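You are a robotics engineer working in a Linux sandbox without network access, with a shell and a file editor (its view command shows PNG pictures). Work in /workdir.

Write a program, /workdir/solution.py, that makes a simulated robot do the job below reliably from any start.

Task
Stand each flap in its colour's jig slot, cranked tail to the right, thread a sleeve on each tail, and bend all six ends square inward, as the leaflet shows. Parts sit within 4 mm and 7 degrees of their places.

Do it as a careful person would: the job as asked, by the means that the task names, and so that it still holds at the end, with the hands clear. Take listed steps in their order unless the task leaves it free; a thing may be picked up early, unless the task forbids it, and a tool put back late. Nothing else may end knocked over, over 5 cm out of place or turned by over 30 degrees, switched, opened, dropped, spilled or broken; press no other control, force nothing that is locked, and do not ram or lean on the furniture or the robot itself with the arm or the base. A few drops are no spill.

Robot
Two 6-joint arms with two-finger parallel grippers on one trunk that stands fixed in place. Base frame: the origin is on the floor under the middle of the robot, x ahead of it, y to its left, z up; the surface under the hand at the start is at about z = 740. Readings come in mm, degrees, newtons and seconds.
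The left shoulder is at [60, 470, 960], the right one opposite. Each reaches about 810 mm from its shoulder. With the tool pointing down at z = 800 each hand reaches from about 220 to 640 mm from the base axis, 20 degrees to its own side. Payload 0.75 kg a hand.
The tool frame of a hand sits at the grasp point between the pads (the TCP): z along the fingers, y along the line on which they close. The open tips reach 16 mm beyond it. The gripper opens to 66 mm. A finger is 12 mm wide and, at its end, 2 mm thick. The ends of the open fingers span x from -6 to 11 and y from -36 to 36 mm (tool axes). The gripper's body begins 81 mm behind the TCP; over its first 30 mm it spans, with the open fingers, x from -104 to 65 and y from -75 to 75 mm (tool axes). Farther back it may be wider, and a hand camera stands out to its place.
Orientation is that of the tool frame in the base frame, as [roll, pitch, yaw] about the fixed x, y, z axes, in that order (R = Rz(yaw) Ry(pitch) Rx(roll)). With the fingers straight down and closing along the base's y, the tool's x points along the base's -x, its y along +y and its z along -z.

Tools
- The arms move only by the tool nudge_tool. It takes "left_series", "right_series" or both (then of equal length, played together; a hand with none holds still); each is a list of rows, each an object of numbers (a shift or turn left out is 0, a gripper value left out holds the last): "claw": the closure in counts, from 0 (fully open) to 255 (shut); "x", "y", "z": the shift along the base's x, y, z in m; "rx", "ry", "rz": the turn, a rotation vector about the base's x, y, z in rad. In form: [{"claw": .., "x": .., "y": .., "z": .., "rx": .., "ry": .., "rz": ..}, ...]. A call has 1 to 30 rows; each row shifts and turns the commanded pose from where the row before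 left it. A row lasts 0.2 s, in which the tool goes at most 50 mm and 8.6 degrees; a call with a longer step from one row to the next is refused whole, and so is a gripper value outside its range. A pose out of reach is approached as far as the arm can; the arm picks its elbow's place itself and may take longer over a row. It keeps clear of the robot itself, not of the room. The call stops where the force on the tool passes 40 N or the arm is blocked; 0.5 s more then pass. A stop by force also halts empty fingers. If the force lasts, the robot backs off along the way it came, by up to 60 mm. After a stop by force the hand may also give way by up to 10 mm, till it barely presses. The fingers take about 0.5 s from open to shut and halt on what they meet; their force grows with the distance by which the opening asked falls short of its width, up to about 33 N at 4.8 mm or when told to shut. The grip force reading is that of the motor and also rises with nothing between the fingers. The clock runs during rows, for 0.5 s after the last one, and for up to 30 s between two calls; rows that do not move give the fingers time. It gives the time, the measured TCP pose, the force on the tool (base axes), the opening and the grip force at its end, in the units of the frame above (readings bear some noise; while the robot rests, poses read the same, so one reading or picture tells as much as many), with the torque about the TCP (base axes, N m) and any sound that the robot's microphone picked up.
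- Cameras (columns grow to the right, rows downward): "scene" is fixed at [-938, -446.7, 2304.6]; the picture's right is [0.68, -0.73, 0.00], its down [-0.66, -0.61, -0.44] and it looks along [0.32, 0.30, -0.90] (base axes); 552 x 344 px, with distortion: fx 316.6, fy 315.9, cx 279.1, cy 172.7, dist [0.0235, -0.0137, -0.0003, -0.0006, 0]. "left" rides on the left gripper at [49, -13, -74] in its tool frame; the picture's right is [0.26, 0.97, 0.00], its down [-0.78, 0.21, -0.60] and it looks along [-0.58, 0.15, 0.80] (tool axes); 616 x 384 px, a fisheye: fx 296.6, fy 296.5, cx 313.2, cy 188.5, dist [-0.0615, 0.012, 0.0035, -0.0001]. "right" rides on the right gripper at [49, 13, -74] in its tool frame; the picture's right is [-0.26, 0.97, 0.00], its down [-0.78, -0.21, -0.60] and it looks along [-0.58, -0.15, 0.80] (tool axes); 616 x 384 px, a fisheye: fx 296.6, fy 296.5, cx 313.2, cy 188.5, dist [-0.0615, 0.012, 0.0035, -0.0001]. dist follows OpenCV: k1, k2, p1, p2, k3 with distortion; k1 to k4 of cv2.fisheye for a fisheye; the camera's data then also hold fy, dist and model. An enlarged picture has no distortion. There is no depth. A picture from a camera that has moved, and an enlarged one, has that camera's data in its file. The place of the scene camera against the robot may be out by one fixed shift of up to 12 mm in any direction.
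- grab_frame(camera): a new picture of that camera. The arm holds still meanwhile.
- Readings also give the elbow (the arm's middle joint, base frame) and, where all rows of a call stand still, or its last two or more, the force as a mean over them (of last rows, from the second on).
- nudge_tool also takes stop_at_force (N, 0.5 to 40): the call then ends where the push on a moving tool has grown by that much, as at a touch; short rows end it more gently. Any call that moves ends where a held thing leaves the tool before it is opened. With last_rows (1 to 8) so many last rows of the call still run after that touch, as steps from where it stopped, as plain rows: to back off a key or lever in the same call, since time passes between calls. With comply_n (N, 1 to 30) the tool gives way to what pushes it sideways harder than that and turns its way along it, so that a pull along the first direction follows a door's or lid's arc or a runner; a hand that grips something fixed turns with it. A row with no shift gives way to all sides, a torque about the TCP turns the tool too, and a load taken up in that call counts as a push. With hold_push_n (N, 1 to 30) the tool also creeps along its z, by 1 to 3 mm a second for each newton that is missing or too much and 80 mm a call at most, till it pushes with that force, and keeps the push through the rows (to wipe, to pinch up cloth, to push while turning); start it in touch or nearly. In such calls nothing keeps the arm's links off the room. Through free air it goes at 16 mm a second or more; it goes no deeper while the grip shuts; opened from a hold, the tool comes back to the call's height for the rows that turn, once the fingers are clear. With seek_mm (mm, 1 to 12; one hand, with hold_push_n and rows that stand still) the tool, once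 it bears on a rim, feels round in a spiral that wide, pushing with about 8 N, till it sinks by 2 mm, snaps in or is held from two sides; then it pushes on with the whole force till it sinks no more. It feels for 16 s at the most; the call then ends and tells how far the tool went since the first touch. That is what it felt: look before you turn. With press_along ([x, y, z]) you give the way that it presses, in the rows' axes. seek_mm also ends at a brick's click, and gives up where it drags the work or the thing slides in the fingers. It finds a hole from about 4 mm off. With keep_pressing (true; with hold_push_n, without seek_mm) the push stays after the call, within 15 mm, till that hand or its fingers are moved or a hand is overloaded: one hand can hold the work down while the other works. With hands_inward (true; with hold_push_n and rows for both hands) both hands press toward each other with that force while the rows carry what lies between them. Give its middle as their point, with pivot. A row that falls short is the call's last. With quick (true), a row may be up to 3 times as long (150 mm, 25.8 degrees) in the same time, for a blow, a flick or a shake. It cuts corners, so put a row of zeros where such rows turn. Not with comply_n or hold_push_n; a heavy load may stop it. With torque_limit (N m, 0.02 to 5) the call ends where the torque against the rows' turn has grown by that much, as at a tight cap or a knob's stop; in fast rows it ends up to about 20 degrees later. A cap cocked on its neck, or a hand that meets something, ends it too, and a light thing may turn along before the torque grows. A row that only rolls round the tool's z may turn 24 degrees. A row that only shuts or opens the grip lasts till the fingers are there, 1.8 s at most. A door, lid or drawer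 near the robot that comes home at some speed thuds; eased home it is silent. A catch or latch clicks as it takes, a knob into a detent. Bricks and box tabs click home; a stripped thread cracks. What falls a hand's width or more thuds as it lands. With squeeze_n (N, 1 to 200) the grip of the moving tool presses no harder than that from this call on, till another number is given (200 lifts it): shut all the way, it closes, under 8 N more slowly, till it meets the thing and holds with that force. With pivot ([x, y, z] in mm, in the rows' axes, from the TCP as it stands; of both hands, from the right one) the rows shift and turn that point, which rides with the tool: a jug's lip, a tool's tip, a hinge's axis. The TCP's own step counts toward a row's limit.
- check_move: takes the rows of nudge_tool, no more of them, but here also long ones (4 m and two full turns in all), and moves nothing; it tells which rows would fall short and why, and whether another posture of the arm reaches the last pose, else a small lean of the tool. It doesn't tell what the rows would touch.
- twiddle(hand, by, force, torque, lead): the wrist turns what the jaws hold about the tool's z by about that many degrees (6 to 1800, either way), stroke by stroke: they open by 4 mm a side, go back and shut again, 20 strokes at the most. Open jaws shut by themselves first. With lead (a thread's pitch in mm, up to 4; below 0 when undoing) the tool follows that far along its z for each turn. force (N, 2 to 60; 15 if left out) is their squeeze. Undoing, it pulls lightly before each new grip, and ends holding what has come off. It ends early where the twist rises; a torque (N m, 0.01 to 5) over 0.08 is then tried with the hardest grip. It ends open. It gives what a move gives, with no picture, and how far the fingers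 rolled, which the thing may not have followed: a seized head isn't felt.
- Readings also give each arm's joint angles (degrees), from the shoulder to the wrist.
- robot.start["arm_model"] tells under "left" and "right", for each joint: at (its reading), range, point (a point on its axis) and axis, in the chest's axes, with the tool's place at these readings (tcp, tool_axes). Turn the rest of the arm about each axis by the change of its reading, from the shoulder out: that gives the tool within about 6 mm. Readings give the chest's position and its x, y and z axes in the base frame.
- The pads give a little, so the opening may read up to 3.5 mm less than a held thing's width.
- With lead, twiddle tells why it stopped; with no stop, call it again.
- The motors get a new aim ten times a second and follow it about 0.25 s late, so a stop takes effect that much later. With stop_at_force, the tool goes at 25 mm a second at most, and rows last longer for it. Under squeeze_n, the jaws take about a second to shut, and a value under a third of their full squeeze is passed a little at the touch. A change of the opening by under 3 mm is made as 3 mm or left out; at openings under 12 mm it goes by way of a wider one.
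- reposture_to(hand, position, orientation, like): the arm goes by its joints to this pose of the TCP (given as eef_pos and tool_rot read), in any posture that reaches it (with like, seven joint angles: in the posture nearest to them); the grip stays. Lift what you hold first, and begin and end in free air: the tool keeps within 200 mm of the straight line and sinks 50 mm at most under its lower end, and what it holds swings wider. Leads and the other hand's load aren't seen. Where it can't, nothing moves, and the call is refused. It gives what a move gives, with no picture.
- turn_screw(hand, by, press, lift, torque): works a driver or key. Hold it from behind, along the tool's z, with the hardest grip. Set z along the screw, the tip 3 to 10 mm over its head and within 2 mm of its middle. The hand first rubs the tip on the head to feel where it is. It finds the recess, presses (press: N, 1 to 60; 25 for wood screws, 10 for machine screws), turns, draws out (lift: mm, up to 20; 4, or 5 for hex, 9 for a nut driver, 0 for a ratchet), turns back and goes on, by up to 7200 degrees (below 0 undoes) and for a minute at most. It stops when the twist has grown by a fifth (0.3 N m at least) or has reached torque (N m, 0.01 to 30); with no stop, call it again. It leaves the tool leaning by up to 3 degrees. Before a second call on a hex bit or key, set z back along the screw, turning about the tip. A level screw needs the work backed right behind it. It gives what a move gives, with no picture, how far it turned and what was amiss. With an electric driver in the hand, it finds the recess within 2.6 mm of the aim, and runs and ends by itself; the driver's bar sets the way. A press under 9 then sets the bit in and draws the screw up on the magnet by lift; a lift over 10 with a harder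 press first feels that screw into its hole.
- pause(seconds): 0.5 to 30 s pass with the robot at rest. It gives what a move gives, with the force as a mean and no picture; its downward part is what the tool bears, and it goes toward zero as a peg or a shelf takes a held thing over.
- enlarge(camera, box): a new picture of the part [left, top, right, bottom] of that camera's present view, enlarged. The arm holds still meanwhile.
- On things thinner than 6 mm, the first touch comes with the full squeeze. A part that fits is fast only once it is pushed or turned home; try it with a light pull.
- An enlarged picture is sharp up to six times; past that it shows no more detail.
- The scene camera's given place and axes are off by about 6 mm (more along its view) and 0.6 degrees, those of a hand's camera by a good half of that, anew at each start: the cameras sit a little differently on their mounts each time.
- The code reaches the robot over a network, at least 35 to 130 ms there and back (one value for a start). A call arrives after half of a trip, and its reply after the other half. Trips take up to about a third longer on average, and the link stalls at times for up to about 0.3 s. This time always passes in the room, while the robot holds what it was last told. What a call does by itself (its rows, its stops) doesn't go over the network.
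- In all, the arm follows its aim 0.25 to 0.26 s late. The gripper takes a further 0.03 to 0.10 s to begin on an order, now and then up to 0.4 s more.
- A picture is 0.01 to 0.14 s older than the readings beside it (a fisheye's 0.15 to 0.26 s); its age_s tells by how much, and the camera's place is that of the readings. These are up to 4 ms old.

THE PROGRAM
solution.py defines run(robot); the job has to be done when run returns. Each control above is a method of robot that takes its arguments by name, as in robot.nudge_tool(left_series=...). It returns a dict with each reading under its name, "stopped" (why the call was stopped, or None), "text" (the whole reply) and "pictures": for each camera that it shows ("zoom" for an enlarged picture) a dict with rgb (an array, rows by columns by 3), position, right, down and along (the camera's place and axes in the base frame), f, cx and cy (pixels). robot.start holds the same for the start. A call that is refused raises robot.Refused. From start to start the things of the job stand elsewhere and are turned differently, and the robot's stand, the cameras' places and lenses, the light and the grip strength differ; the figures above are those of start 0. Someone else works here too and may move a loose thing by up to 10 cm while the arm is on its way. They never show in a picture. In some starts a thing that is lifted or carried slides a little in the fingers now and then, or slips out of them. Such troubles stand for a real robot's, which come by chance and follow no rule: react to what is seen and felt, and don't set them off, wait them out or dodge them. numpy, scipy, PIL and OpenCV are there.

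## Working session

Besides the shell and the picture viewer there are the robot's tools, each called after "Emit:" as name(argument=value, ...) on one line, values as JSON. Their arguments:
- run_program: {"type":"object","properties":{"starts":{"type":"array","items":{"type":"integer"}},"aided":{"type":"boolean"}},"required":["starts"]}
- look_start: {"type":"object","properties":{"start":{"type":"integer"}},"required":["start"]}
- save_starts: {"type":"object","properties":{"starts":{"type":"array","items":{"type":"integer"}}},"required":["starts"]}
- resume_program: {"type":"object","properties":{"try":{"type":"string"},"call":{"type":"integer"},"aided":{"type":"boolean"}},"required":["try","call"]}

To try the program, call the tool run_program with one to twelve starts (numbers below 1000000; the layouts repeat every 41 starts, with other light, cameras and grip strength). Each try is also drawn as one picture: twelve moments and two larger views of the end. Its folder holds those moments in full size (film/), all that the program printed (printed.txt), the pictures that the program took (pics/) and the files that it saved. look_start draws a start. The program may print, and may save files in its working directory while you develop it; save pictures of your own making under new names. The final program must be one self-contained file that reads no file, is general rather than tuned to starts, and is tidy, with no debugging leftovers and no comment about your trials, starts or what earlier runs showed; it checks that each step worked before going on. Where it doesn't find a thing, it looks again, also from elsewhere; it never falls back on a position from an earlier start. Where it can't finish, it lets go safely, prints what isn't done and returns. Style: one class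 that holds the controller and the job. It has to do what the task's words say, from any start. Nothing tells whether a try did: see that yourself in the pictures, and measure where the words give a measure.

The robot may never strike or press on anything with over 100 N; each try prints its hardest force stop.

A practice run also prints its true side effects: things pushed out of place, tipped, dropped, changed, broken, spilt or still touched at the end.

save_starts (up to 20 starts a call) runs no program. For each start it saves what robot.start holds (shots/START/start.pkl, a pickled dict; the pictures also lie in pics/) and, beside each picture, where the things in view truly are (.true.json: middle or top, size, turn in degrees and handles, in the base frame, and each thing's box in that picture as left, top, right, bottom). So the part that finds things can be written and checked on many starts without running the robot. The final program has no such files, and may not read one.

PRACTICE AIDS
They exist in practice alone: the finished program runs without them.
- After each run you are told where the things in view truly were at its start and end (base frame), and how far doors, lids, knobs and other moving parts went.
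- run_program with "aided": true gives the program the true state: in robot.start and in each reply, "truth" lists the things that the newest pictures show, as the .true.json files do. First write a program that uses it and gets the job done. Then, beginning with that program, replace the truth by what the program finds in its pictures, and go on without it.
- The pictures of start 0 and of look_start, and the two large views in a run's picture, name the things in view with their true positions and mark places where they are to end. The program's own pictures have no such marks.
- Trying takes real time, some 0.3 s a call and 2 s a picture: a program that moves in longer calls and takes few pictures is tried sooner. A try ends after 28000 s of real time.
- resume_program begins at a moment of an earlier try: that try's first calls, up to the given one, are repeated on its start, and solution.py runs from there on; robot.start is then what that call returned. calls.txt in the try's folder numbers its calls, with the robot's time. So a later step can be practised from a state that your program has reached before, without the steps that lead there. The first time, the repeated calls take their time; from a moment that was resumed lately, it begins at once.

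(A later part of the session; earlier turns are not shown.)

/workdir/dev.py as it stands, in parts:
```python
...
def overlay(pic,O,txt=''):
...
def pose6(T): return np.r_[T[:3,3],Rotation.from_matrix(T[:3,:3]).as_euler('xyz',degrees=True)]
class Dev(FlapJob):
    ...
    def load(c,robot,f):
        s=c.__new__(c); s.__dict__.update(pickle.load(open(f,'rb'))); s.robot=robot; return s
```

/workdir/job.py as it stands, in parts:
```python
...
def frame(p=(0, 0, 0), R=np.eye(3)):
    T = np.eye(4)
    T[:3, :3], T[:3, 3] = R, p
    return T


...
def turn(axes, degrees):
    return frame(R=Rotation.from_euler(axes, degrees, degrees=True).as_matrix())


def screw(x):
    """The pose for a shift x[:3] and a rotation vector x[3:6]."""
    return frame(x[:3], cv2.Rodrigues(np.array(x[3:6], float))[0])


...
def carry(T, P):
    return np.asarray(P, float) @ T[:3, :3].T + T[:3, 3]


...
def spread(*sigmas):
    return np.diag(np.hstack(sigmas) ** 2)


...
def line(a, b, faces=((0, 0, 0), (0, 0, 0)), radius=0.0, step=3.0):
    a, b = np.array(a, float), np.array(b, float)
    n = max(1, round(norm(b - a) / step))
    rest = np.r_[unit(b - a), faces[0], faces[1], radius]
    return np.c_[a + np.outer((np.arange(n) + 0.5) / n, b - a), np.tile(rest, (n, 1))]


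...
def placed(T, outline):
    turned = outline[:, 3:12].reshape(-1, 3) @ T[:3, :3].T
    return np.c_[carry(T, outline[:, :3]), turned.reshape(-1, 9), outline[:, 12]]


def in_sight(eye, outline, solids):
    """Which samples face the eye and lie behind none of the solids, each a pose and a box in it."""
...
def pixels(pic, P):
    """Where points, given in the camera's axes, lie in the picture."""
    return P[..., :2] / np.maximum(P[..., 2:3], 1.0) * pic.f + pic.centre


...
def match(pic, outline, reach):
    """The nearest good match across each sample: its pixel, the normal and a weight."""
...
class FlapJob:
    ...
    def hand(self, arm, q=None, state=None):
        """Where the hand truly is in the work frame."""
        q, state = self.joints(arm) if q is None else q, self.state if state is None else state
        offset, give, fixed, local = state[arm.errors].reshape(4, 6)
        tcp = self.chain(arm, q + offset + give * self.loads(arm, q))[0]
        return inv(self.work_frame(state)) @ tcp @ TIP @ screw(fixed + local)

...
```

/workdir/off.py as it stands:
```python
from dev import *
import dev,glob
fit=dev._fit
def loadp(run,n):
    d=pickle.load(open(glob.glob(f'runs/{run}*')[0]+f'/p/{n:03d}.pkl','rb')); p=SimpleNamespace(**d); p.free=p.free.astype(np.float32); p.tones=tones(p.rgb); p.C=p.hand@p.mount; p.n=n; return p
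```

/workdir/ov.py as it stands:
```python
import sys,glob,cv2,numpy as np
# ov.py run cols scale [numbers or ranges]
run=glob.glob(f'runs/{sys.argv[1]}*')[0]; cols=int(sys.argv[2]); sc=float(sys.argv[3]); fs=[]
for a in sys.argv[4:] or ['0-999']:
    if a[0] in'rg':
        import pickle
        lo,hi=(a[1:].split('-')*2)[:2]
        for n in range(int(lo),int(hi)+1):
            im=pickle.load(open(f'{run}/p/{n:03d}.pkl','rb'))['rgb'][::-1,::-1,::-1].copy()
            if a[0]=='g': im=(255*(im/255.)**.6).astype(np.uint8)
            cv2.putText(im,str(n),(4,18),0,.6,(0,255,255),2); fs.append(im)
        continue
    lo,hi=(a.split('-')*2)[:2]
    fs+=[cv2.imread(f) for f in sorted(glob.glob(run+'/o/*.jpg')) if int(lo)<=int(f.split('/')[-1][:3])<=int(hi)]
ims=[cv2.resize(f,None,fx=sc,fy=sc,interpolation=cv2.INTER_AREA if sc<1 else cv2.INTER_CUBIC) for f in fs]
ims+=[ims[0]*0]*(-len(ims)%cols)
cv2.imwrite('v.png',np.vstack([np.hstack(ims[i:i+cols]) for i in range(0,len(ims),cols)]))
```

```bash
cd /workdir; sed -n 288,335p job.py; for r in 012 013 014 016; do echo "== $r"; cat runs/${r}_start0/solution.py; done
```

```text
    out = unit(np.array([eye[1], -eye[0], 0])) * SLEEVE_RADIUS
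    sides = [line(s * out + (0, 0, 0.7), s * out + (0, 0, SLEEVE_HEIGHT - 0.7), step=0.6) for s in (1, -1)]
    top, foot = rim(SLEEVE_HEIGHT - 0.7, SLEEVE_RADIUS, (1, 0), 40), rim(0.7, SLEEVE_RADIUS, (0, 1), 60)
    return np.vstack(sides + [top, foot, rim(SLEEVE_HEIGHT - 0.4, 2.0, (1, 0), 20)])


# ---------------------------------------------------------------- the robot

JOINTS = [0, 1, 3, 4, 5, 6]
TIP = shift(4, 0, 15.7)
MASSES = np.array([0, 0.8, 0.35, 0.35, 0.1, 0.75])
SAG = np.array([0, 0.16, 0.19, 0.3, 0.2, 0]) * DEG
FRICTION = np.array([0.3, 0.55, 0.5, 0.2, 0.2, 0.35]) * DEG
LOCAL_ERROR = spread([0.7] * 3, [0.25 * DEG] * 3)
ARM_ERROR = spread([1 * DEG] * 3, [2.2 * DEG] * 3, [0.3 * DEG] * 3, [1 * DEG] * 3, [1] * 3, [0.35 * DEG] * 3, np.diag(LOCAL_ERROR) ** 0.5)
GRIPS = {'left': pointing((-25, 0, 48), 0, 45), 'right': pointing((25, 0, 48), 180, 45)}


class Trouble(Exception):
    """A step did not work."""


class FlapJob:
    """Drives the two arms by what their cameras see.

    The readings miss the true hands by degrees, so a Kalman filter keeps the work frame's pose and, for
    each arm, joint offsets, give under gravity, a fixed error of the hand and an error that holds only
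    near the present posture. Every picture of the jig, racks or strip corrects it.
    """

    def __init__(self, robot):
        self.robot, self.reading = robot, robot.start
        self.left, self.right = self.new_arm('left', 6), self.new_arm('right', 30)
        self.work, self.state, self.cov = shift(), np.zeros(54), np.zeros((54, 54))
        self.flaps = [rack @ turn('x', -3) for rack in RACKS]

    # ------------------------------------------------------------ kinematics

    def new_arm(self, name, first):
        start, model = self.robot.start, self.robot.start['arm_model'][name]
        chest, lens = np.array(start['chest position']), start['pictures'][name]
        axes = Rotation.from_matrix(np.c_[lens['right'], lens['down'], lens['along']]).as_matrix()
        return SimpleNamespace(
            name=name, errors=slice(first, first + 24), local=slice(first + 18, first + 24), lens=lens,
            at=np.radians(model['at'])[JOINTS], limits=np.radians(model['range'])[JOINTS],
            points=np.array(model['point'])[JOINTS] + chest, axes=unit(np.array(model['axis'])[JOINTS]),
            home=frame(model['tcp'] + chest, Rotation.from_matrix(np.transpose(model['tool_axes'])).as_matrix()),
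            mount=inv(self.read_pose(name) @ TIP) @ frame(lens['position'], axes),
== 012
import sys; sys.path.insert(0,'/workdir')
from dev import *
def run(robot):
    j=Dev.load(robot,'/workdir/runs/011_start0/cp_prep.pkl'); L,R=j.left,j.right
    i=1; F=j.flaps[i]; c=carry(F,(0,0,70))
    j.move(L,j.viewpoint(L,c,-30,35,300)); j.orient(L,c,130)
    f=j.fit_thing(L,j.picture_of(L,c,90),F,FLAP,spread(2,1,.5,2*DEG,1*DEG,1*DEG),j.solids(i)); F=f.pose
    j.grip(L,34)
    j.move(L,F@GRIPS['left']@shift(z=-80)); j.orient(L,carry(F,(0,0,0)),150)
    f=j.fit_thing(L,j.picture_of(L,c,120),F,FLAP,f.cov+spread([.5]*3,[.3*DEG]*3),j.solids(i)); F=f.pose
    j.move(L,F@GRIPS['left'],pace=15); j.picture(L,np.array([0,0,1.]),190)
    j.grip(L,0); held=inv(j.hand(L))@F
    j.picture(L,np.array([0,0,1.]),190)
    H=j.hand(L)
    j.move(L,shift(z=45)@H,pace=12)
    j.fit_thing(L,j.picture(L,np.array([0,0,1.]),190),j.hand(L)@held,FLAP,spread([2]*3,[2*DEG]*3))
    over=j.from_base(shift(400,0,950)@turn('z',-90))
    j.move(L,shift(-100,0,190)@H,over@inv(held))
    j.flaps[i]=F=j.hand(L)@held; c=carry(F,(0,0,65))
    j.fit_thing(L,j.picture(L,np.array([0,0,1.]),190),F,FLAP,spread([2]*3,[2*DEG]*3))
    j.save('over')
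    for hd,tl in((60,50),(35,50),(90,45)):
        j.move(R,j.viewpoint(R,c,hd,tl,260 if hd<90 else 220)); 
        j.fit_thing(R,j.picture_of(R,c,110),F,FLAP,spread([4]*3,[2*DEG]*3))
        j.picture_of(R,carry(F,(0,0,20)),60)
== 013
import sys; sys.path.insert(0,'/workdir')
from dev import *
def run(robot):
    j=Dev.load(robot,'/workdir/runs/012_start0/cp_over.pkl'); L,R=j.left,j.right
    i=1; F=j.flaps[i]; c=carry(F,(0,0,75))
    j.move(R,j.viewpoint(R,c,55,50,250))
    f=j.fit_thing(R,j.picture_of(R,c,115),F,FLAP,spread([3]*3,[1.5*DEG]*3)); F=f.pose
    j.grip(R,40)
    j.move(R,F@GRIPS['right']@shift(z=-70))
    f=j.fit_thing(R,j.picture_of(R,c,170),F,FLAP,f.cov+spread([1]*3,[.3*DEG]*3)); F=f.pose
    j.move(R,F@GRIPS['right'],pace=15)
    f=j.fit_thing(R,j.picture_of(R,carry(F,(30,0,50)),190),F,FLAP,f.cov+spread([.7]*3,[.3*DEG]*3)); F=f.pose
    j.grip(R,0); held=inv(j.hand(R))@F
    j.grip(L,40); j.move(L,j.hand(L)@shift(z=-70)); j.park(L)
    S=SLOTS[0]
    j.move(R,shift(-70,0,170)@S@inv(held),shift(0,0,60)@S@inv(held))
    j.flaps[i]=F=j.hand(R)@held
    j.orient(R,carry(S,(0,0,34)),130)
    f=j.fit_thing(R,j.picture_of(R,carry(F,(20,0,10)),90),j.hand(R)@held,FLAP,spread([1.5]*3,[1*DEG]*3)); held=inv(j.hand(R))@f.pose
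    j.move(R,shift(0,0,40)@S@inv(held),pace=10)
    j.orient(R,carry(S,(0,0,34)),130); log('foot',pose6(inv(S)@j.hand(R)@held))
    j.save('mouth')
    for z in (28,15,5,0):
        j.move(R,shift(0,0,z)@S@inv(held),pace=6); j.orient(R,carry(S,(0,0,34)),130); log('foot',pose6(inv(S)@j.hand(R)@held))
    j.grip(R,30); j.move(R,j.hand(R)@shift(z=-70)); j.flaps[i]=F=S; c=carry(F,(0,0,80)); j.grip(R,66)
    j.move(R,j.viewpoint(R,c,30,45,280)); j.orient(R,carry(S,(0,0,20)),130)
    f=j.fit_thing(R,j.picture_of(R,c,100),F,FLAP,spread([2]*3,[1*DEG]*3),SOLIDS); j.flaps[i]=f.pose
    j.save('one')
== 014
import sys; sys.path.insert(0,'/workdir')
from dev import *
def run(robot):
    j=Dev.load(robot,'/workdir/runs/013_start0/cp_one.pkl'); L,R=j.left,j.right
    i=1; F=j.flaps[i]; S=SLOTS[0]
    stage=F@pointing((50,-90,200),90,85)
    q=j.joints_for(R,stage,np.radians([30,0,120,0,-60,0])); log(q/DEG)
    j.reposture(R,q); log(j.joints(R)/DEG)
    for end,sg in(('tail',-1),('leg',1)):
        P=F@frame(PIVOTS[end]); G=pointing((0,6,20),90,90)
        j.grip(R,66); j.move(R,P@G@shift(z=-70)); j.orient(R,carry(S,(0,0,15)),150)
        f=j.fit_thing(R,j.picture_of(R,carry(F,(10,0,110)),130),F,FRAME,spread(1,.5,.3,.4*DEG,.5*DEG,.3*DEG),SOLIDS); F=f.pose; P=F@frame(PIVOTS[end])
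        j.grip(R,20); j.move(R,P@G,pace=12); j.picture_of(R,P[:3,3],150)
        j.save(end)
        j.grip(R,0)
        for a in range(0,90,30):
            j.move(R,*[P@turn('y',sg*(a+k))@G for k in(5,10,15,20,25,30)]); j.picture_of(R,P[:3,3],190); log('T',j.reading['right_torque'])
        j.grip(R,12); j.picture_of(R,P[:3,3],150); j.move(R,j.hand(R)@shift(z=-60))
        j.grip(R,66); j.move(R,F@pointing((0,-90,150),90,85)); j.picture_of(R,carry(F,(0,0,90)),130)
== 016
import sys; sys.path.insert(0,'/workdir')
from dev import *
def run(robot):
    j=Dev.load(robot,'/workdir/runs/013_start0/cp_one.pkl'); L,R=j.left,j.right; R.bias*=0
    i=1; F=j.flaps[i]; S=SLOTS[0]
    def see(V,cov,half):
        O=sleeve_outline(carry(inv(V),j.camera(R)[:3,3]))
        return j.fit_thing(R,j.picture_of(R,carry(V,(0,0,6)),half),V,O,cov)
    V=frame(SLEEVE_PLACES[0]); hd=j.outward(R,V[:3,3])+70
    G=pointing((0,0,11),hd,30)@shift(0.5,0,4)
    j.move(R,shift(-120,-100,230)@turn('y',150),V@G@shift(-15,0,-130)); j.orient(R,V[:3,3],140)
    f=see(V,spread(2,2,.2,[.1*DEG]*3),45); V=f.pose
    j.grip(R,30); j.move(R,V@G@shift(z=-35)); j.orient(R,V[:3,3],140)
    f=see(V,spread(1,1,.2,[.1*DEG]*3),45); V=f.pose
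    j.move(R,V@G,pace=10); j.orient(R,V[:3,3],140)
    f=see(V,spread(1,1,.2,[.1*DEG]*3),45); V=f.pose
    held=inv(j.hand(R))@V; log('held',pose6(held)); j.save('pregrip')
    j.grip(R,0)
    f=see(j.hand(R)@held,spread(1,1,1,[2*DEG]*3),32)
    j.move(R,shift(z=60)@j.hand(R))
    f=see(j.hand(R)@held,spread(1,1,1,[2*DEG]*3),32)
    tip=carry(F,(50,0,156.4)); W=frame(tip)@turn('z',j.outward(R,tip)-hd)
    j.move(R,shift(-100,-200,210)@turn('y',150),shift(z=25)@W@inv(held)@shift(z=-70)); j.orient(R,carry(S,(20,0,30)),130)
    f=j.fit_thing(R,j.picture_of(R,carry(F,(30,0,110)),90),F,FLAP,spread(1,.5,.2,1*DEG,.3*DEG,.3*DEG),SOLIDS); F=f.pose
    tip=carry(F,(50,0,156.4)); W=frame(tip)@turn('z',j.outward(R,tip)-hd); log('tip',tip)
    j.move(R,shift(z=8)@W@inv(held),pace=15); j.orient(R,carry(S,(20,0,30)),130)
    f=j.fit_thing(R,j.picture_of(R,carry(F,(45,0,120)),75),F,FLAP,spread(1,.5,.2,1*DEG,.3*DEG,.3*DEG),SOLIDS); F=f.pose; log('tip',carry(F,(50,0,156.4)))
    f=see(j.hand(R)@held,spread(1,1,1,[2*DEG]*3),32)
    j.flaps[i]=F; j.held=held; j.save('hover')
```

```bash
cd /workdir; ls runs start0 start0/pics; cat start0/pics/000_scene.json | head -50; ls shots | head -50; python - <<'E'
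import json,glob
for n in range(0,41):
    f=glob.glob(f'shots/{n}/pics/*scene*.true.json')
    if f:
        d=json.load(open(f[0]))
        if n==0: print(json.dumps(d)[:3000])
E
```

```text
runs:
002_start1
004_start0
005_start0
006_start0
007_start0
008_start0
008_start4
009_start0
009_start4
010_start0
010_start3
011_start0
012_start0
013_start0
014_start0
015_start0
016_start0

start0:
pics

start0/pics:
000_left.json
000_left.png
000_right.json
000_right.png
000_scene.json
000_scene.png
{"position": [-938.0, -446.7, 2304.6], "right": [0.6837, -0.7298, 0.0], "down": [-0.6564, -0.615, -0.437], "along": [0.3189, 0.2988, -0.8995], "f": 316.6, "cx": 279.1, "cy": 172.7, "fy": 315.9, "dist": [0.0235, -0.0137, -0.0003, -0.0006, 0], "model": "radial", "age_s": 0.116}0
1
10
11
12
13
14
15
16
17
18
19
2
20
21
22
23
24
25
26
27
28
29
3
30
31
32
33
34
35
36
37
38
39
4
5
6
7
8
9
{"time_s": 0.0, "things": [{"name": "green leaf flap", "centre": [435.0, 88.0, 820.0], "size": [93.0, 2.0, 125.0], "yaw": 0.0, "tilt": 3, "foot_top_z": [758.0, 883.0], "box": [360, 65, 373, 86]}, {"name": "barrel sleeve", "centre": [430.0, -510.0, 775.0], "size": [9.0, 9.0, 15.0], "yaw": -90.0, "tilt": 0, "foot_top_z": [768.0, 783.0]}, {"name": "white leaf flap", "centre": [435.0, 23.0, 820.0], "size": [93.0, 2.0, 125.0], "yaw": 0.0, "tilt": 3, "foot_top_z": [758.0, 883.0], "box": [369, 70, 382, 91]}, {"name": "barrel sleeve", "centre": [430.0, -570.0, 775.0], "size": [9.0, 9.0, 15.0], "yaw": -90.0, "tilt": 0, "foot_top_z": [768.0, 783.0]}, {"name": "black leaf flap", "centre": [435.0, 153.0, 820.0], "size": [93.0, 2.0, 125.0], "yaw": 0.0, "tilt": 3, "foot_top_z": [758.0, 883.0], "box": [352, 59, 365, 79]}, {"name": "barrel sleeve", "centre": [430.0, -630.0, 775.0], "size": [9.0, 9.0, 15.0], "yaw": -90.0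, "tilt": 0, "foot_top_z": [768.0, 783.0]}, {"name": "black flap leg end", "centre": [390.0, 155.0, 880.0], "moves": "turns", "axis": [0.0, 1.0, -0.05], "pivot": [390.0, 155.0, 864.0], "now": -0.0, "shut_open": [-110.0, 110.0]}, {"name": "green flap leg end", "centre": [390.0, 90.0, 880.0], "moves": "turns", "axis": [0.0, 1.0, -0.05], "pivot": [390.0, 90.0, 864.0], "now": -0.0, "shut_open": [-110.0, 110.0]}, {"name": "white flap leg end", "centre": [390.0, 25.0, 880.0], "moves": "turns", "axis": [0.0, 1.0, -0.05], "pivot": [390.0, 25.0, 864.0], "now": 0.0, "shut_open": [-110.0, 110.0]}, {"name": "flap jig", "centre": [460.0, -240.0, 781.0], "size": [390.0, 90.0, 46.0], "yaw": -90.0, "tilt": 0, "foot_top_z": [758.0, 804.0], "box": [380, 86, 436, 129]}, {"name": "flap work board", "centre": [430.0, -240.0, 760.0], "size": [880.0, 320.0, 40.0], "yaw": -90.0, "tilt": 0, "foot_top_z": [740.0, 780.0], "box": [334, 60, 490, 176]}]}
```

```bash
cd /workdir; sed -n 335,366p job.py; python - <<'E'
import json,glob
for n in range(0,41):
    f=glob.glob(f'shots/{n}/pics/*scene*.true.json')
    if f:
        d=json.load(open(f[0]))
        j=[t for t in d['things'] if t['name']=='flap jig'][0]
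        fl={t['name'].split()[0]:(t['centre'][0]-j['centre'][0],t['centre'][1]-j['centre'][1],t['yaw'],t['tilt']) for t in d['things'] if t['name'].endswith('leaf flap')}
        sl=[(t['centre'][0]-j['centre'][0],t['centre'][1]-j['centre'][1]) for t in d['things'] if 'sleeve' in t['name']]
        print(n,j['centre'][:2],j['yaw'],fl,sl)
E
```

```text
            mount=inv(self.read_pose(name) @ TIP) @ frame(lens['position'], axes),
            command=None, looked=np.zeros(6), bias=np.zeros((2, 6)))

    def read_pose(self, name):
        return frame(self.reading[name + '_eef_pos']) @ turn('xyz', self.reading[name + '_tool_rot'])

    def width(self, arm):
        return self.reading[arm.name + '_gripper_width']

    @staticmethod
    def chain(arm, q):
        """The TCP's pose and the joints' axes and points by the maker's model, in the base frame."""
        T, axes, points = np.eye(4), np.empty((6, 3)), np.empty((6, 3))
        for i, (axis, point) in enumerate(zip(arm.axes, arm.points)):
            axes[i], points[i] = T[:3, :3] @ axis, carry(T, point)
            R = cv2.Rodrigues(axis * (q[i] - arm.at[i]))[0]
            T = T @ frame(point - R @ point, R)
        return T @ arm.home, axes, points

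    def loads(self, arm, q):
        """The torques of the arm's own weight on its joints, in N m."""
        tcp, axes, points = self.chain(arm, q)
        centres = np.vstack([(points[:5] + points[1:]) / 2, points[5] + tcp[:3, :3] @ (-10, 0, -10)])
        weights = np.triu(np.tile(MASSES * 9.81e-3, (6, 1)))
        moments = weights @ centres - weights.sum(1)[:, None] * points
        return axes[:, 1] * moments[:, 0] - axes[:, 0] * moments[:, 1]

    def solve(self, arm, forward, goal, q):
        """The joint angles near q at which forward(q) is the goal in the base frame, or None."""
        for _ in range(60):
            now, (_, axes, points) = forward(q), self.chain(arm, q)
            error = np.r_[goal[:3, 3] - now[:3, 3], 200 * unscrew(goal @ inv(now))[3:]]
0 [460.0, -240.0] -90.0 {'green': (-25.0, 328.0, 0.0, 3), 'white': (-25.0, 263.0, 0.0, 3), 'black': (-25.0, 393.0, 0.0, 3)} [(-30.0, -270.0), (-30.0, -330.0), (-30.0, -390.0)]
1 [460.0, -190.0] -90.0 {'green': (-25.0, 328.0, 0.0, 3), 'white': (-25.0, 263.0, 0.0, 3), 'black': (-25.0, 393.0, 0.0, 3)} [(-30.0, -330.0), (-30.0, -390.0)]
2 [510.0, -190.0] -90.0 {'green': (-25.0, 328.0, 0.0, 3), 'white': (-25.0, 263.0, 0.0, 3), 'black': (-25.0, 393.0, 0.0, 3)} [(-30.0, -270.0)]
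3 [460.0, -240.0] -90.0 {'green': (-25.0, 328.0, 0.0, 3), 'white': (-25.0, 263.0, 0.0, 3), 'black': (-25.0, 393.0, 0.0, 3)} [(-30.0, -330.0), (-30.0, -390.0)]
4 [460.0, -290.0] -90.0 {'green': (-25.0, 328.0, 0.0, 3), 'white': (-25.0, 263.0, 0.0, 3), 'black': (-25.0, 393.0, 0.0, 3)} [(-30.0, -270.0), (-30.0, -330.0), (-30.0, -390.0)]
5 [460.0, -240.0] -90.0 {'green': (-25.0, 328.0, 0.0, 3), 'white': (-25.0, 263.0, 0.0, 3), 'black': (-25.0, 393.0, 0.0, 3)} [(-30.0, -330.0), (-30.0, -390.0)]
6 [510.0, -190.0] -90.0 {'green': (-25.0, 328.0, 0.0, 3), 'white': (-25.0, 263.0, 0.0, 3), 'black': (-25.0, 393.0, 0.0, 3)} [(-30.0, -270.0), (-30.0, -330.0), (-30.0, -390.0)]
7 [460.0, -240.0] -90.0 {'green': (-25.0, 328.0, 0.0, 3), 'white': (-25.0, 263.0, 0.0, 3), 'black': (-25.0, 393.0, 0.0, 3)} [(-30.0, -270.0), (-30.0, -330.0), (-30.0, -390.0)]
8 [460.0, -240.0] -90.0 {'green': (-25.0, 328.0, 0.0, 3), 'white': (-25.0, 263.0, 0.0, 3), 'black': (-25.0, 393.0, 0.0, 3)} [(-30.0, -270.0), (-30.0, -330.0), (-30.0, -390.0)]
9 [460.0, -190.0] -90.0 {'green': (-25.0, 328.0, 0.0, 3), 'white': (-25.0, 263.0, 0.0, 3), 'black': (-25.0, 393.0, 0.0, 3)} [(-30.0, -270.0), (-30.0, -330.0), (-30.0, -390.0)]
10 [460.0, -240.0] -90.0 {'green': (-25.0, 328.0, 0.0, 3), 'white': (-25.0, 263.0, 0.0, 3), 'black': (-25.0, 393.0, 0.0, 3)} [(-30.0, -270.0), (-30.0, -330.0), (-30.0, -390.0)]
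11 [510.0, -140.0] -90.0 {'green': (-25.0, 328.0, 0.0, 3), 'white': (-25.0, 263.0, 0.0, 3), 'black': (-25.0, 393.0, 0.0, 3)} [(-30.0, -270.0), (-30.0, -330.0), (-30.0, -390.0)]
12 [460.0, -240.0] -90.0 {'green': (-25.0, 328.0, 0.0, 3), 'white': (-25.0, 263.0, 0.0, 3), 'black': (-25.0, 393.0, 0.0, 3)} []
13 [510.0, -190.0] -90.0 {'green': (-25.0, 328.0, 0.0, 3), 'white': (-25.0, 263.0, 0.0, 3), 'black': (-25.0, 393.0, 0.0, 3)} [(-30.0, -270.0), (-30.0, -330.0), (-30.0, -390.0)]
14 [510.0, -190.0] -90.0 {'green': (-25.0, 328.0, 0.0, 3), 'white': (-25.0, 263.0, 0.0, 3), 'black': (-25.0, 393.0, 0.0, 3)} []
15 [510.0, -140.0] -90.0 {'green': (-25.0, 328.0, 0.0, 3), 'white': (-25.0, 263.0, 0.0, 3), 'black': (-25.0, 393.0, 0.0, 3)} [(-30.0, -390.0)]
16 [460.0, -240.0] -90.0 {'green': (-25.0, 328.0, 0.0, 3), 'white': (-25.0, 263.0, 0.0, 3), 'black': (-25.0, 393.0, 0.0, 3)} [(-30.0, -270.0), (-30.0, -330.0), (-30.0, -390.0)]
17 [460.0, -190.0] -90.0 {'green': (-25.0, 328.0, 0.0, 3), 'white': (-25.0, 263.0, 0.0, 3), 'black': (-25.0, 393.0, 0.0, 3)} [(-30.0, -270.0), (-30.0, -330.0), (-30.0, -390.0)]
18 [510.0, -240.0] -90.0 {'green': (-25.0, 328.0, 0.0, 3), 'white': (-25.0, 263.0, 0.0, 3), 'black': (-25.0, 393.0, 0.0, 3)} [(-30.0, -390.0)]
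19 [510.0, -190.0] -90.0 {'green': (-25.0, 328.0, 0.0, 3), 'white': (-25.0, 263.0, 0.0, 3), 'black': (-25.0, 393.0, 0.0, 3)} []
20 [510.0, -190.0] -90.0 {'green': (-25.0, 328.0, 0.0, 3), 'white': (-25.0, 263.0, 0.0, 3), 'black': (-25.0, 393.0, 0.0, 3)} [(-30.0, -270.0), (-30.0, -330.0), (-30.0, -390.0)]
21 [510.0, -190.0] -90.0 {'green': (-25.0, 328.0, 0.0, 3), 'white': (-25.0, 263.0, 0.0, 3), 'black': (-25.0, 393.0, 0.0, 3)} []
22 [460.0, -240.0] -90.0 {'green': (-25.0, 328.0, 0.0, 3), 'white': (-25.0, 263.0, 0.0, 3), 'black': (-25.0, 393.0, 0.0, 3)} [(-30.0, -270.0), (-30.0, -330.0), (-30.0, -390.0)]
23 [460.0, -240.0] -90.0 {'green': (-25.0, 328.0, 0.0, 3), 'white': (-25.0, 263.0, 0.0, 3), 'black': (-25.0, 393.0, 0.0, 3)} [(-30.0, -330.0), (-30.0, -390.0)]
24 [460.0, -240.0] -90.0 {'green': (-25.0, 328.0, 0.0, 3), 'white': (-25.0, 263.0, 0.0, 3), 'black': (-25.0, 393.0, 0.0, 3)} []
25 [510.0, -190.0] -90.0 {'green': (-25.0, 328.0, 0.0, 3), 'white': (-25.0, 263.0, 0.0, 3), 'black': (-25.0, 393.0, 0.0, 3)} [(-30.0, -270.0), (-30.0, -330.0), (-30.0, -390.0)]
26 [460.0, -240.0] -90.0 {'green': (-25.0, 328.0, 0.0, 3), 'white': (-25.0, 263.0, 0.0, 3), 'black': (-25.0, 393.0, 0.0, 3)} [(-30.0, -270.0), (-30.0, -330.0), (-30.0, -390.0)]
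27 [460.0, -240.0] -90.0 {'green': (-25.0, 328.0, 0.0, 3), 'white': (-25.0, 263.0, 0.0, 3), 'black': (-25.0, 393.0, 0.0, 3)} [(-30.0, -270.0), (-30.0, -330.0), (-30.0, -390.0)]
28 [460.0, -290.0] -90.0 {'green': (-25.0, 328.0, 0.0, 3), 'white': (-25.0, 263.0, 0.0, 3), 'black': (-25.0, 393.0, 0.0, 3)} [(-30.0, -270.0), (-30.0, -330.0), (-30.0, -390.0)]
29 [460.0, -240.0] -90.0 {'green': (-25.0, 328.0, 0.0, 3), 'white': (-25.0, 263.0, 0.0, 3), 'black': (-25.0, 393.0, 0.0, 3)} [(-30.0, -270.0), (-30.0, -330.0), (-30.0, -390.0)]
30 [460.0, -240.0] -90.0 {'green': (-25.0, 328.0, 0.0, 3), 'white': (-25.0, 263.0, 0.0, 3), 'black': (-25.0, 393.0, 0.0, 3)} [(-30.0, -270.0), (-30.0, -330.0), (-30.0, -390.0)]
31 [460.0, -240.0] -90.0 {'green': (-25.0, 328.0, 0.0, 3), 'white': (-25.0, 263.0, 0.0, 3), 'black': (-25.0, 393.0, 0.0, 3)} []
32 [460.0, -240.0] -90.0 {'green': (-25.0, 328.0, 0.0, 3), 'white': (-25.0, 263.0, 0.0, 3), 'black': (-25.0, 393.0, 0.0, 3)} [(-30.0, -270.0), (-30.0, -330.0), (-30.0, -390.0)]
33 [510.0, -140.0] -90.0 {'green': (-25.0, 328.0, 0.0, 3), 'white': (-25.0, 263.0, 0.0, 3), 'black': (-25.0, 393.0, 0.0, 3)} []
34 [460.0, -340.0] -90.0 {'green': (-25.0, 328.0, 0.0, 3), 'white': (-25.0, 263.0, 0.0, 3), 'black': (-25.0, 393.0, 0.0, 3)} [(-30.0, -270.0), (-30.0, -330.0), (-30.0, -390.0)]
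35 [560.0, -140.0] -90.0 {'green': (-25.0, 328.0, 0.0, 3), 'white': (-25.0, 263.0, 0.0, 3), 'black': (-25.0, 393.0, 0.0, 3)} [(-30.0, -390.0)]
36 [510.0, -190.0] -90.0 {'green': (-25.0, 328.0, 0.0, 3), 'white': (-25.0, 263.0, 0.0, 3), 'black': (-25.0, 393.0, 0.0, 3)} [(-30.0, -270.0), (-30.0, -330.0), (-30.0, -390.0)]
37 [460.0, -190.0] -90.0 {'green': (-25.0, 328.0, 0.0, 3), 'white': (-25.0, 263.0, 0.0, 3), 'black': (-25.0, 393.0, 0.0, 3)} [(-30.0, -270.0), (-30.0, -330.0), (-30.0, -390.0)]
38 [460.0, -240.0] -90.0 {'green': (-25.0, 328.0, 0.0, 3), 'white': (-25.0, 263.0, 0.0, 3), 'black': (-25.0, 393.0, 0.0, 3)} []
39 [460.0, -190.0] -90.0 {'green': (-25.0, 328.0, 0.0, 3), 'white': (-25.0, 263.0, 0.0, 3), 'black': (-25.0, 393.0, 0.0, 3)} [(-30.0, -270.0), (-30.0, -330.0), (-30.0, -390.0)]
```

View /workdir/start0/pics/000_right.png

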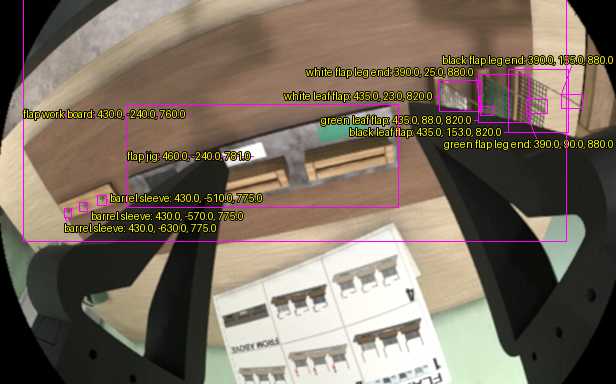

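```bash
cd /workdir; python ov.py 016 3 1.1 r35 r37 r39 r40 r45 r46; cat runs/016_start0/log.txt | cut -c1-250
```

```text
move c81 t121 right run at [ -51.3 -314.9  124.9] err [ 0.7  0.5 -0.5] q [ -29.   10.  113.   32.   66. -109.] dq [ 0.24  0.06 -0.06 -0.18 -0.18  0.22] F [-0.4, -0.6, -1.1] w 65.7
  fit p34 fit_furniture<orient share 0.83 n 908 chi 1 x [ 0.58 -0.53  0.42  0.09  0.   -0.14] sd [0.38 0.41 0.36 0.07 0.06 0.07] 0.0s
  fit p35 fit_thing<see share 0.54 n 132 chi 0 x [ 0.01 -0.84  0.    0.    0.   -0.  ] sd [0.1  0.13 0.2  0.1  0.1  0.1 ] 0.0s
grip c84 right 30 -> 29.7 0.0 [-0.4, -0.4, -0.7]
move c85 t125 right run at [ -35.9 -284.3   34.7] err [ 1.   0.9 -0.9] q [ -23.   21.  118.   40.   51. -116.] dq [ 0.23  0.12  0.02  0.17 -0.36  0.  ] F [-0.4, 0.1, -0.6] w 29.7
  fit p36 fit_furniture<orient share 0.63 n 249 chi 0 x [-0.07 -0.26  0.22  0.08  0.03 -0.03] sd [0.54 0.29 0.42 0.08 0.15 0.12] 0.0s
  fit p37 fit_thing<see share 0.40 n 133 chi 0 x [-0.29 -0.24  0.   -0.01 -0.   -0.  ] sd [0.12 0.17 0.18 0.1  0.1  0.1 ] 0.0s
move c88 t127 right run at [ -28.5 -271.     6.4] err [ 1.1 -1.4  1.1] q [ -21.   25.  118.   44.   47. -120.] dq [-0.2  -0.01 -0.25 -0.01  0.23 -0.15] F [-0.9, 0.3, -0.1] w 29.7
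  fit p38 fit_furniture<orient share 0.65 n 223 chi 0 x [-0.04  0.14  0.17  0.05 -0.01 -0.09] sd [0.43 0.24 0.34 0.07 0.13 0.11] 0.0s
  fit p39 fit_thing<see share 0.32 n 133 chi 0 x [ 0.27  0.2   0.03 -0.01 -0.01 -0.  ] sd [0.14 0.19 0.16 0.1  0.1  0.1 ] 0.0s
held [   4.76    1.57    6.95  152.51  -12.75 -112.57]
CHECKPOINT pregrip call 90
grip c91 right 0 -> 7.9 32.8 [-2.6, 0.4, -0.6]
  fit p40 fit_thing<see share 0.57 n 78 chi 9 x [ 0.34 -2.34  1.6   1.15 -0.36 -0.09] sd [0.12 0.17 0.18 0.34 0.24 1.98] 0.0s
move c93 t131 right run at [ -28.1 -271.2   65.1] err [ 0.9 -0.8 -1.3] q [ -21.   17.  116.   38.   55. -110.] dq [-0.02  0.24 -0.1   0.04 -0.26 -0.21] F [-0.7, 0.1, -0.9] w 7.9
  fit p41 fit_thing<see share 0.46 n 78 chi 8 x [ 0.34 -2.24  1.55  1.19 -0.14 -0.02] sd [0.14 0.21 0.21 0.34 0.29 2.  ] 0.0s
move c95 t137 right run at [-33.1  55.1 251.6] err [ 0.6 -3.7 -2.1] q [37.  3. 96. -1. 55.  1.] dq [-0.51 -0.03  0.27  0.33  0.19 -0.78] F [-3.3, -2.4, -2.1] w 7.9
  fit p42 fit_furniture<orient share 0.89 n 241 chi 1 x [-0.22  0.2   0.45 -0.05  0.   -0.05] sd [0.64 0.73 0.47 0.1  0.09 0.08] 0.0s
  fit p43 fit_thing<run share 0.79 n 153 chi 1 x [-0.17  0.39  0.04  0.16 -0.03 -0.15] sd [0.27 0.19 0.19 0.11 0.12 0.08] 0.0s
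tip [ -7.33  81.09 159.8 ]
move c98 t140 right run at [ -7.5  79.7 174. ] err [-1.6 -0.5 -2.2] q [38. 13. 98. -2. 43.  2.] dq [ 0.19  0.05  0.23 -0.45  0.13  0.28] F [-1.5, -1.7, -1.1] w 7.9
  fit p44 fit_furniture<orient share 0.84 n 217 chi 1 x [0.27 0.02 0.06 0.02 0.08 0.13] sd [0.5  0.56 0.31 0.1  0.1  0.07] 0.0s
  fit p45 fit_thing<run share 0.83 n 87 chi 1 x [-0.24 -0.57 -0.   -0.04  0.11 -0.01] sd [0.2  0.15 0.2  0.11 0.08 0.15] 0.0s
tip [ -7.79  81.03 159.67]
  fit p46 fit_thing<see share 0.56 n 78 chi 8 x [ 0.34 -2.42  1.44  1.18 -0.59 -0.  ] sd [0.13 0.18 0.19 0.34 0.27 2.  ] 0.0s
CHECKPOINT hover call 101
```

View /workdir/v.png

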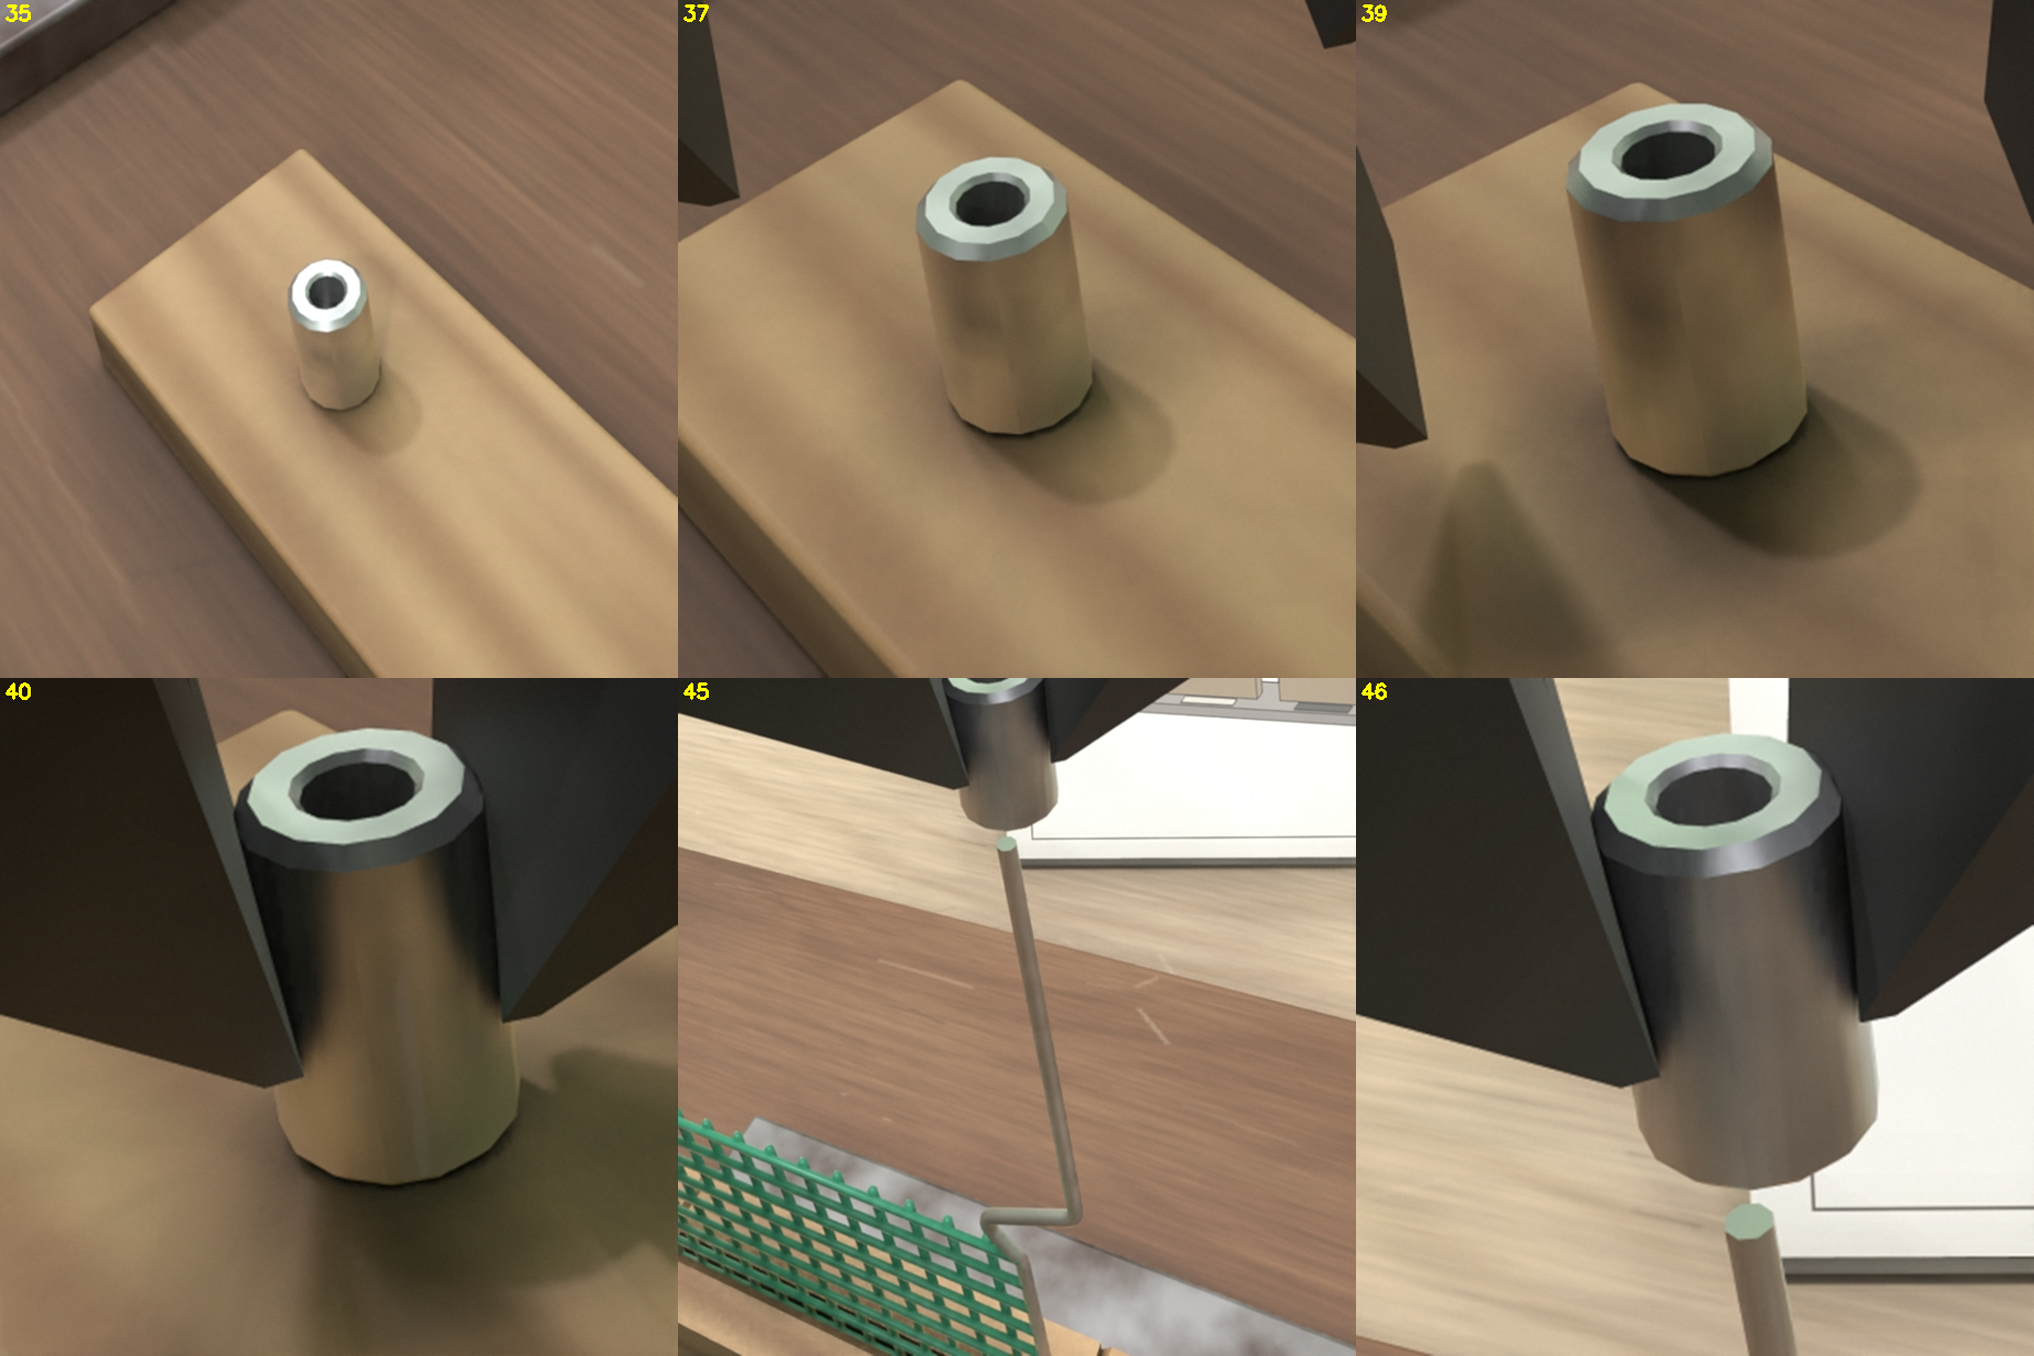

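```bash
cd /workdir; cat > t4.py <<'E'
from off import *
from scipy.optimize import least_squares
def ring(radius,height,faces,sides=12,per=3):
    rows=[]
    for k in range(sides):
        T=turn('z',360*k/sides); c,s=np.cos(np.pi/sides)*radius,np.sin(np.pi/sides)*radius
        rows.append(placed(T,line((c,-s,height),(c,s,height),[(f[0],0,f[1]) for f in faces],step=2*s/per)))
    return np.vstack(rows)
def sleeve(g,eye):
    R,c,r1,r2,r3,c3=g; H=15
    V=np.array([(R*np.cos(a),R*np.sin(a),0) for a in (np.arange(12)+.5)*np.pi/6])
    d=V[:,:2]-eye[:2]; a=(d[:,0]*-eye[1]-d[:,1]*-eye[0])/(d@-eye[:2])
    sides=[line(V[k]+(0,0,1),V[k]+(0,0,14),step=1) for k in(a.argmin(),a.argmax())]
    return np.vstack(sides+[ring(R,c,((1,0),(1,0)),per=4),ring(R,H-c,((1,0),(.7,.7))),ring(r1,H,((0,1),(0,1))),ring(r2,H,((0,1),(0,1)),per=2),ring(r3,H-c3,((-.7,.7),(-1,0)),per=2)])
g=np.array([4.66,.8,4.0,2.5,2.1,.4])
ps=[];Vs=[];on=[]
for run,n in(('015',37),('015',39),('015',40),('016',35),('016',37),('016',39),('016',40),('016',41),('016',46)):
    p=loadp(run,n); p.free[4:-4,4:-4]=1
    V0=frame(SLEEVE_PLACES[0]) if n<40 or run=='015' else p.hand@frame((4.76,0,6.95),Rotation.from_euler('xyz',[152.51,-12.75,-112.57],degrees=True).as_matrix())
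    best=None;al=[]
    for roll in(0,7.5,15,22.5):
        V=V0@turn('z',roll); eye=carry(inv(V),p.C[:3,3]); O=sleeve(g,eye); O=O[in_sight(eye,O,[])]
        r=fit(p,lambda x:placed(inv(p.C)@V@screw(x),O),spread(1.5,1.5,1,1*DEG,1*DEG,5*DEG)); al.append((round(r.share,2),round(roll+r.x[5]/DEG)))
        if best is None or r.merit>best[0].merit: best=(r,V@screw(r.x),roll)
    print(run,n,best[0].share,best[0].x*[1,1,1,57,57,57],al); ps.append(p); Vs.append(best[1]); on.append(n<41 or run=='015')
for reach in(6,4,3,3):
    eyes=[carry(inv(V),p.C[:3,3]) for p,V in zip(ps,Vs)]; K=[in_sight(e,sleeve(g,e),[]) for e in eyes]
    M=[match(p,placed(inv(p.C)@V,sleeve(g,e)[k]),reach) for p,V,e,k in zip(ps,Vs,eyes,K)]
    def res(y):
        gg=y[:6]; W=[V@screw(y[6+6*i:12+6*i]) for i,V in enumerate(Vs)]
        return np.concatenate([np.sqrt(w)*((pixels(p,carry(inv(p.C)@V,sleeve(gg,e)[k,:3]))-a)*n).sum(1) for i,(p,V,e,k,(a,n,w)) in enumerate(zip(ps,W,eyes,K,M))]+[np.r_[V[:2,2]/DEG*1] for V,o in zip(W,on) if o])
    y=least_squares(res,np.r_[g,np.zeros(6*len(ps))],loss='cauchy',f_scale=.6,x_scale='jac',max_nfev=8).x; g=y[:6]; Vs=[V@screw(y[6+6*i:12+6*i]) for i,V in enumerate(Vs)]
    print(g,np.median(np.abs(res(y))))
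for p,V in zip(ps,Vs): print(pose6(V),pose6(inv(p.hand)@V))
cv2.imwrite('v.png',np.hstack([overlay(p,placed(inv(p.C)@V,sleeve(g,e)[k])) for p,V,e,k in list(zip(ps,Vs,eyes,K))[2::3]]))
E
python t4.py
```

```text
015 37 0.7170652680049668 [-0.7   0.75  1.66  0.38 -0.14  0.9 ] [(np.float64(0.71), 2), (np.float64(0.71), 8), (np.float64(0.72), 16), (np.float64(0.7), 23)]
015 39 0.733440879164942 [-0.65  0.63  0.77  0.15 -0.29 -0.64] [(np.float64(0.72), 1), (np.float64(0.71), 8), (np.float64(0.73), 14), (np.float64(0.72), 23)]
015 40 0.6706608437203072 [-0.44  0.55  0.73  0.25 -0.38  2.49] [(np.float64(0.66), 1), (np.float64(0.66), 8), (np.float64(0.67), 13), (np.float64(0.67), 25)]
016 35 0.7999550693006401 [-0.68 -0.98  0.83 -0.2   0.08 -0.4 ] [(np.float64(0.8), 1), (np.float64(0.79), 8), (np.float64(0.79), 16), (np.float64(0.8), 22)]
016 37 0.8245362540743998 [-1.68 -1.36  1.11 -0.15 -0.02 -1.46] [(np.float64(0.8), -1), (np.float64(0.81), 7), (np.float64(0.81), 17), (np.float64(0.82), 21)]
016 39 0.8516482906741696 [-1.48 -1.36  1.01 -0.21 -0.04 -1.15] [(np.float64(0.83), -3), (np.float64(0.81), 7), (np.float64(0.83), 19), (np.float64(0.85), 21)]
016 40 0.7469588059645432 [-1.36 -0.86  1.17  0.51  0.6   0.49] [(np.float64(0.66), -1), (np.float64(0.7), 10), (np.float64(0.7), 15), (np.float64(0.75), 23)]
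016 41 0.6776179504394532 [-0.95 -1.07  1.14  0.47  0.34  2.37] [(np.float64(0.63), 1), (np.float64(0.68), 10), (np.float64(0.68), 16), (np.float64(0.67), 21)]
016 46 0.6975573026216947 [-1.26 -0.91  0.94  0.23  0.29  0.45] [(np.float64(0.65), -3), (np.float64(0.67), 10), (np.float64(0.66), 16), (np.float64(0.7), 23)]
[4.68 0.77 4.03 2.49 2.12 0.39] 0.40572240199989235
[4.69 0.76 4.03 2.5  2.13 0.39] 0.34205254705283716
[4.69 0.77 4.03 2.5  2.13 0.39] 0.32662317635812155
[4.7  0.76 4.03 2.5  2.13 0.39] 0.32663963363332216
[ -30.64 -269.49   -0.52    0.4    -0.26   15.73] [   6.11    1.29   37.2  -167.68  -27.54  154.72]
[ -30.48 -269.62   -1.47    0.2    -0.34   13.87] [  10.51   -1.66   23.71 -168.98  -28.9   156.84]
[ -30.24 -269.74   -1.57    0.25   -0.47   26.95] [  11.27   -1.89   23.79 -162.25  -25.65  142.51]
[ -30.59 -271.73   -0.21   -0.07   -0.22   22.95] [  19.98   -0.19  131.19  159.45  -21.65 -134.57]
[ -30.91 -271.72   -1.07   -0.16   -0.02   22.1 ] [   6.      1.13   37.57  158.82  -21.75 -133.86]
[ -30.68 -271.58   -1.19   -0.26   -0.01   22.3 ] [   5.17    1.86    5.82  158.72  -22.02 -133.87]
[ -30.   -272.05   -1.06    0.67    0.76   22.79] [   5.37    0.23    5.45  159.61  -22.69 -134.02]
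[ -28.96 -272.75   57.61    0.3     0.47   11.07] [   5.25    0.15    5.59  155.56  -17.9  -122.59]
[ -9.42  79.   166.38  -0.12   0.42  -4.05] [   5.47    0.09    5.63  159.23  -22.27 -133.97]
```

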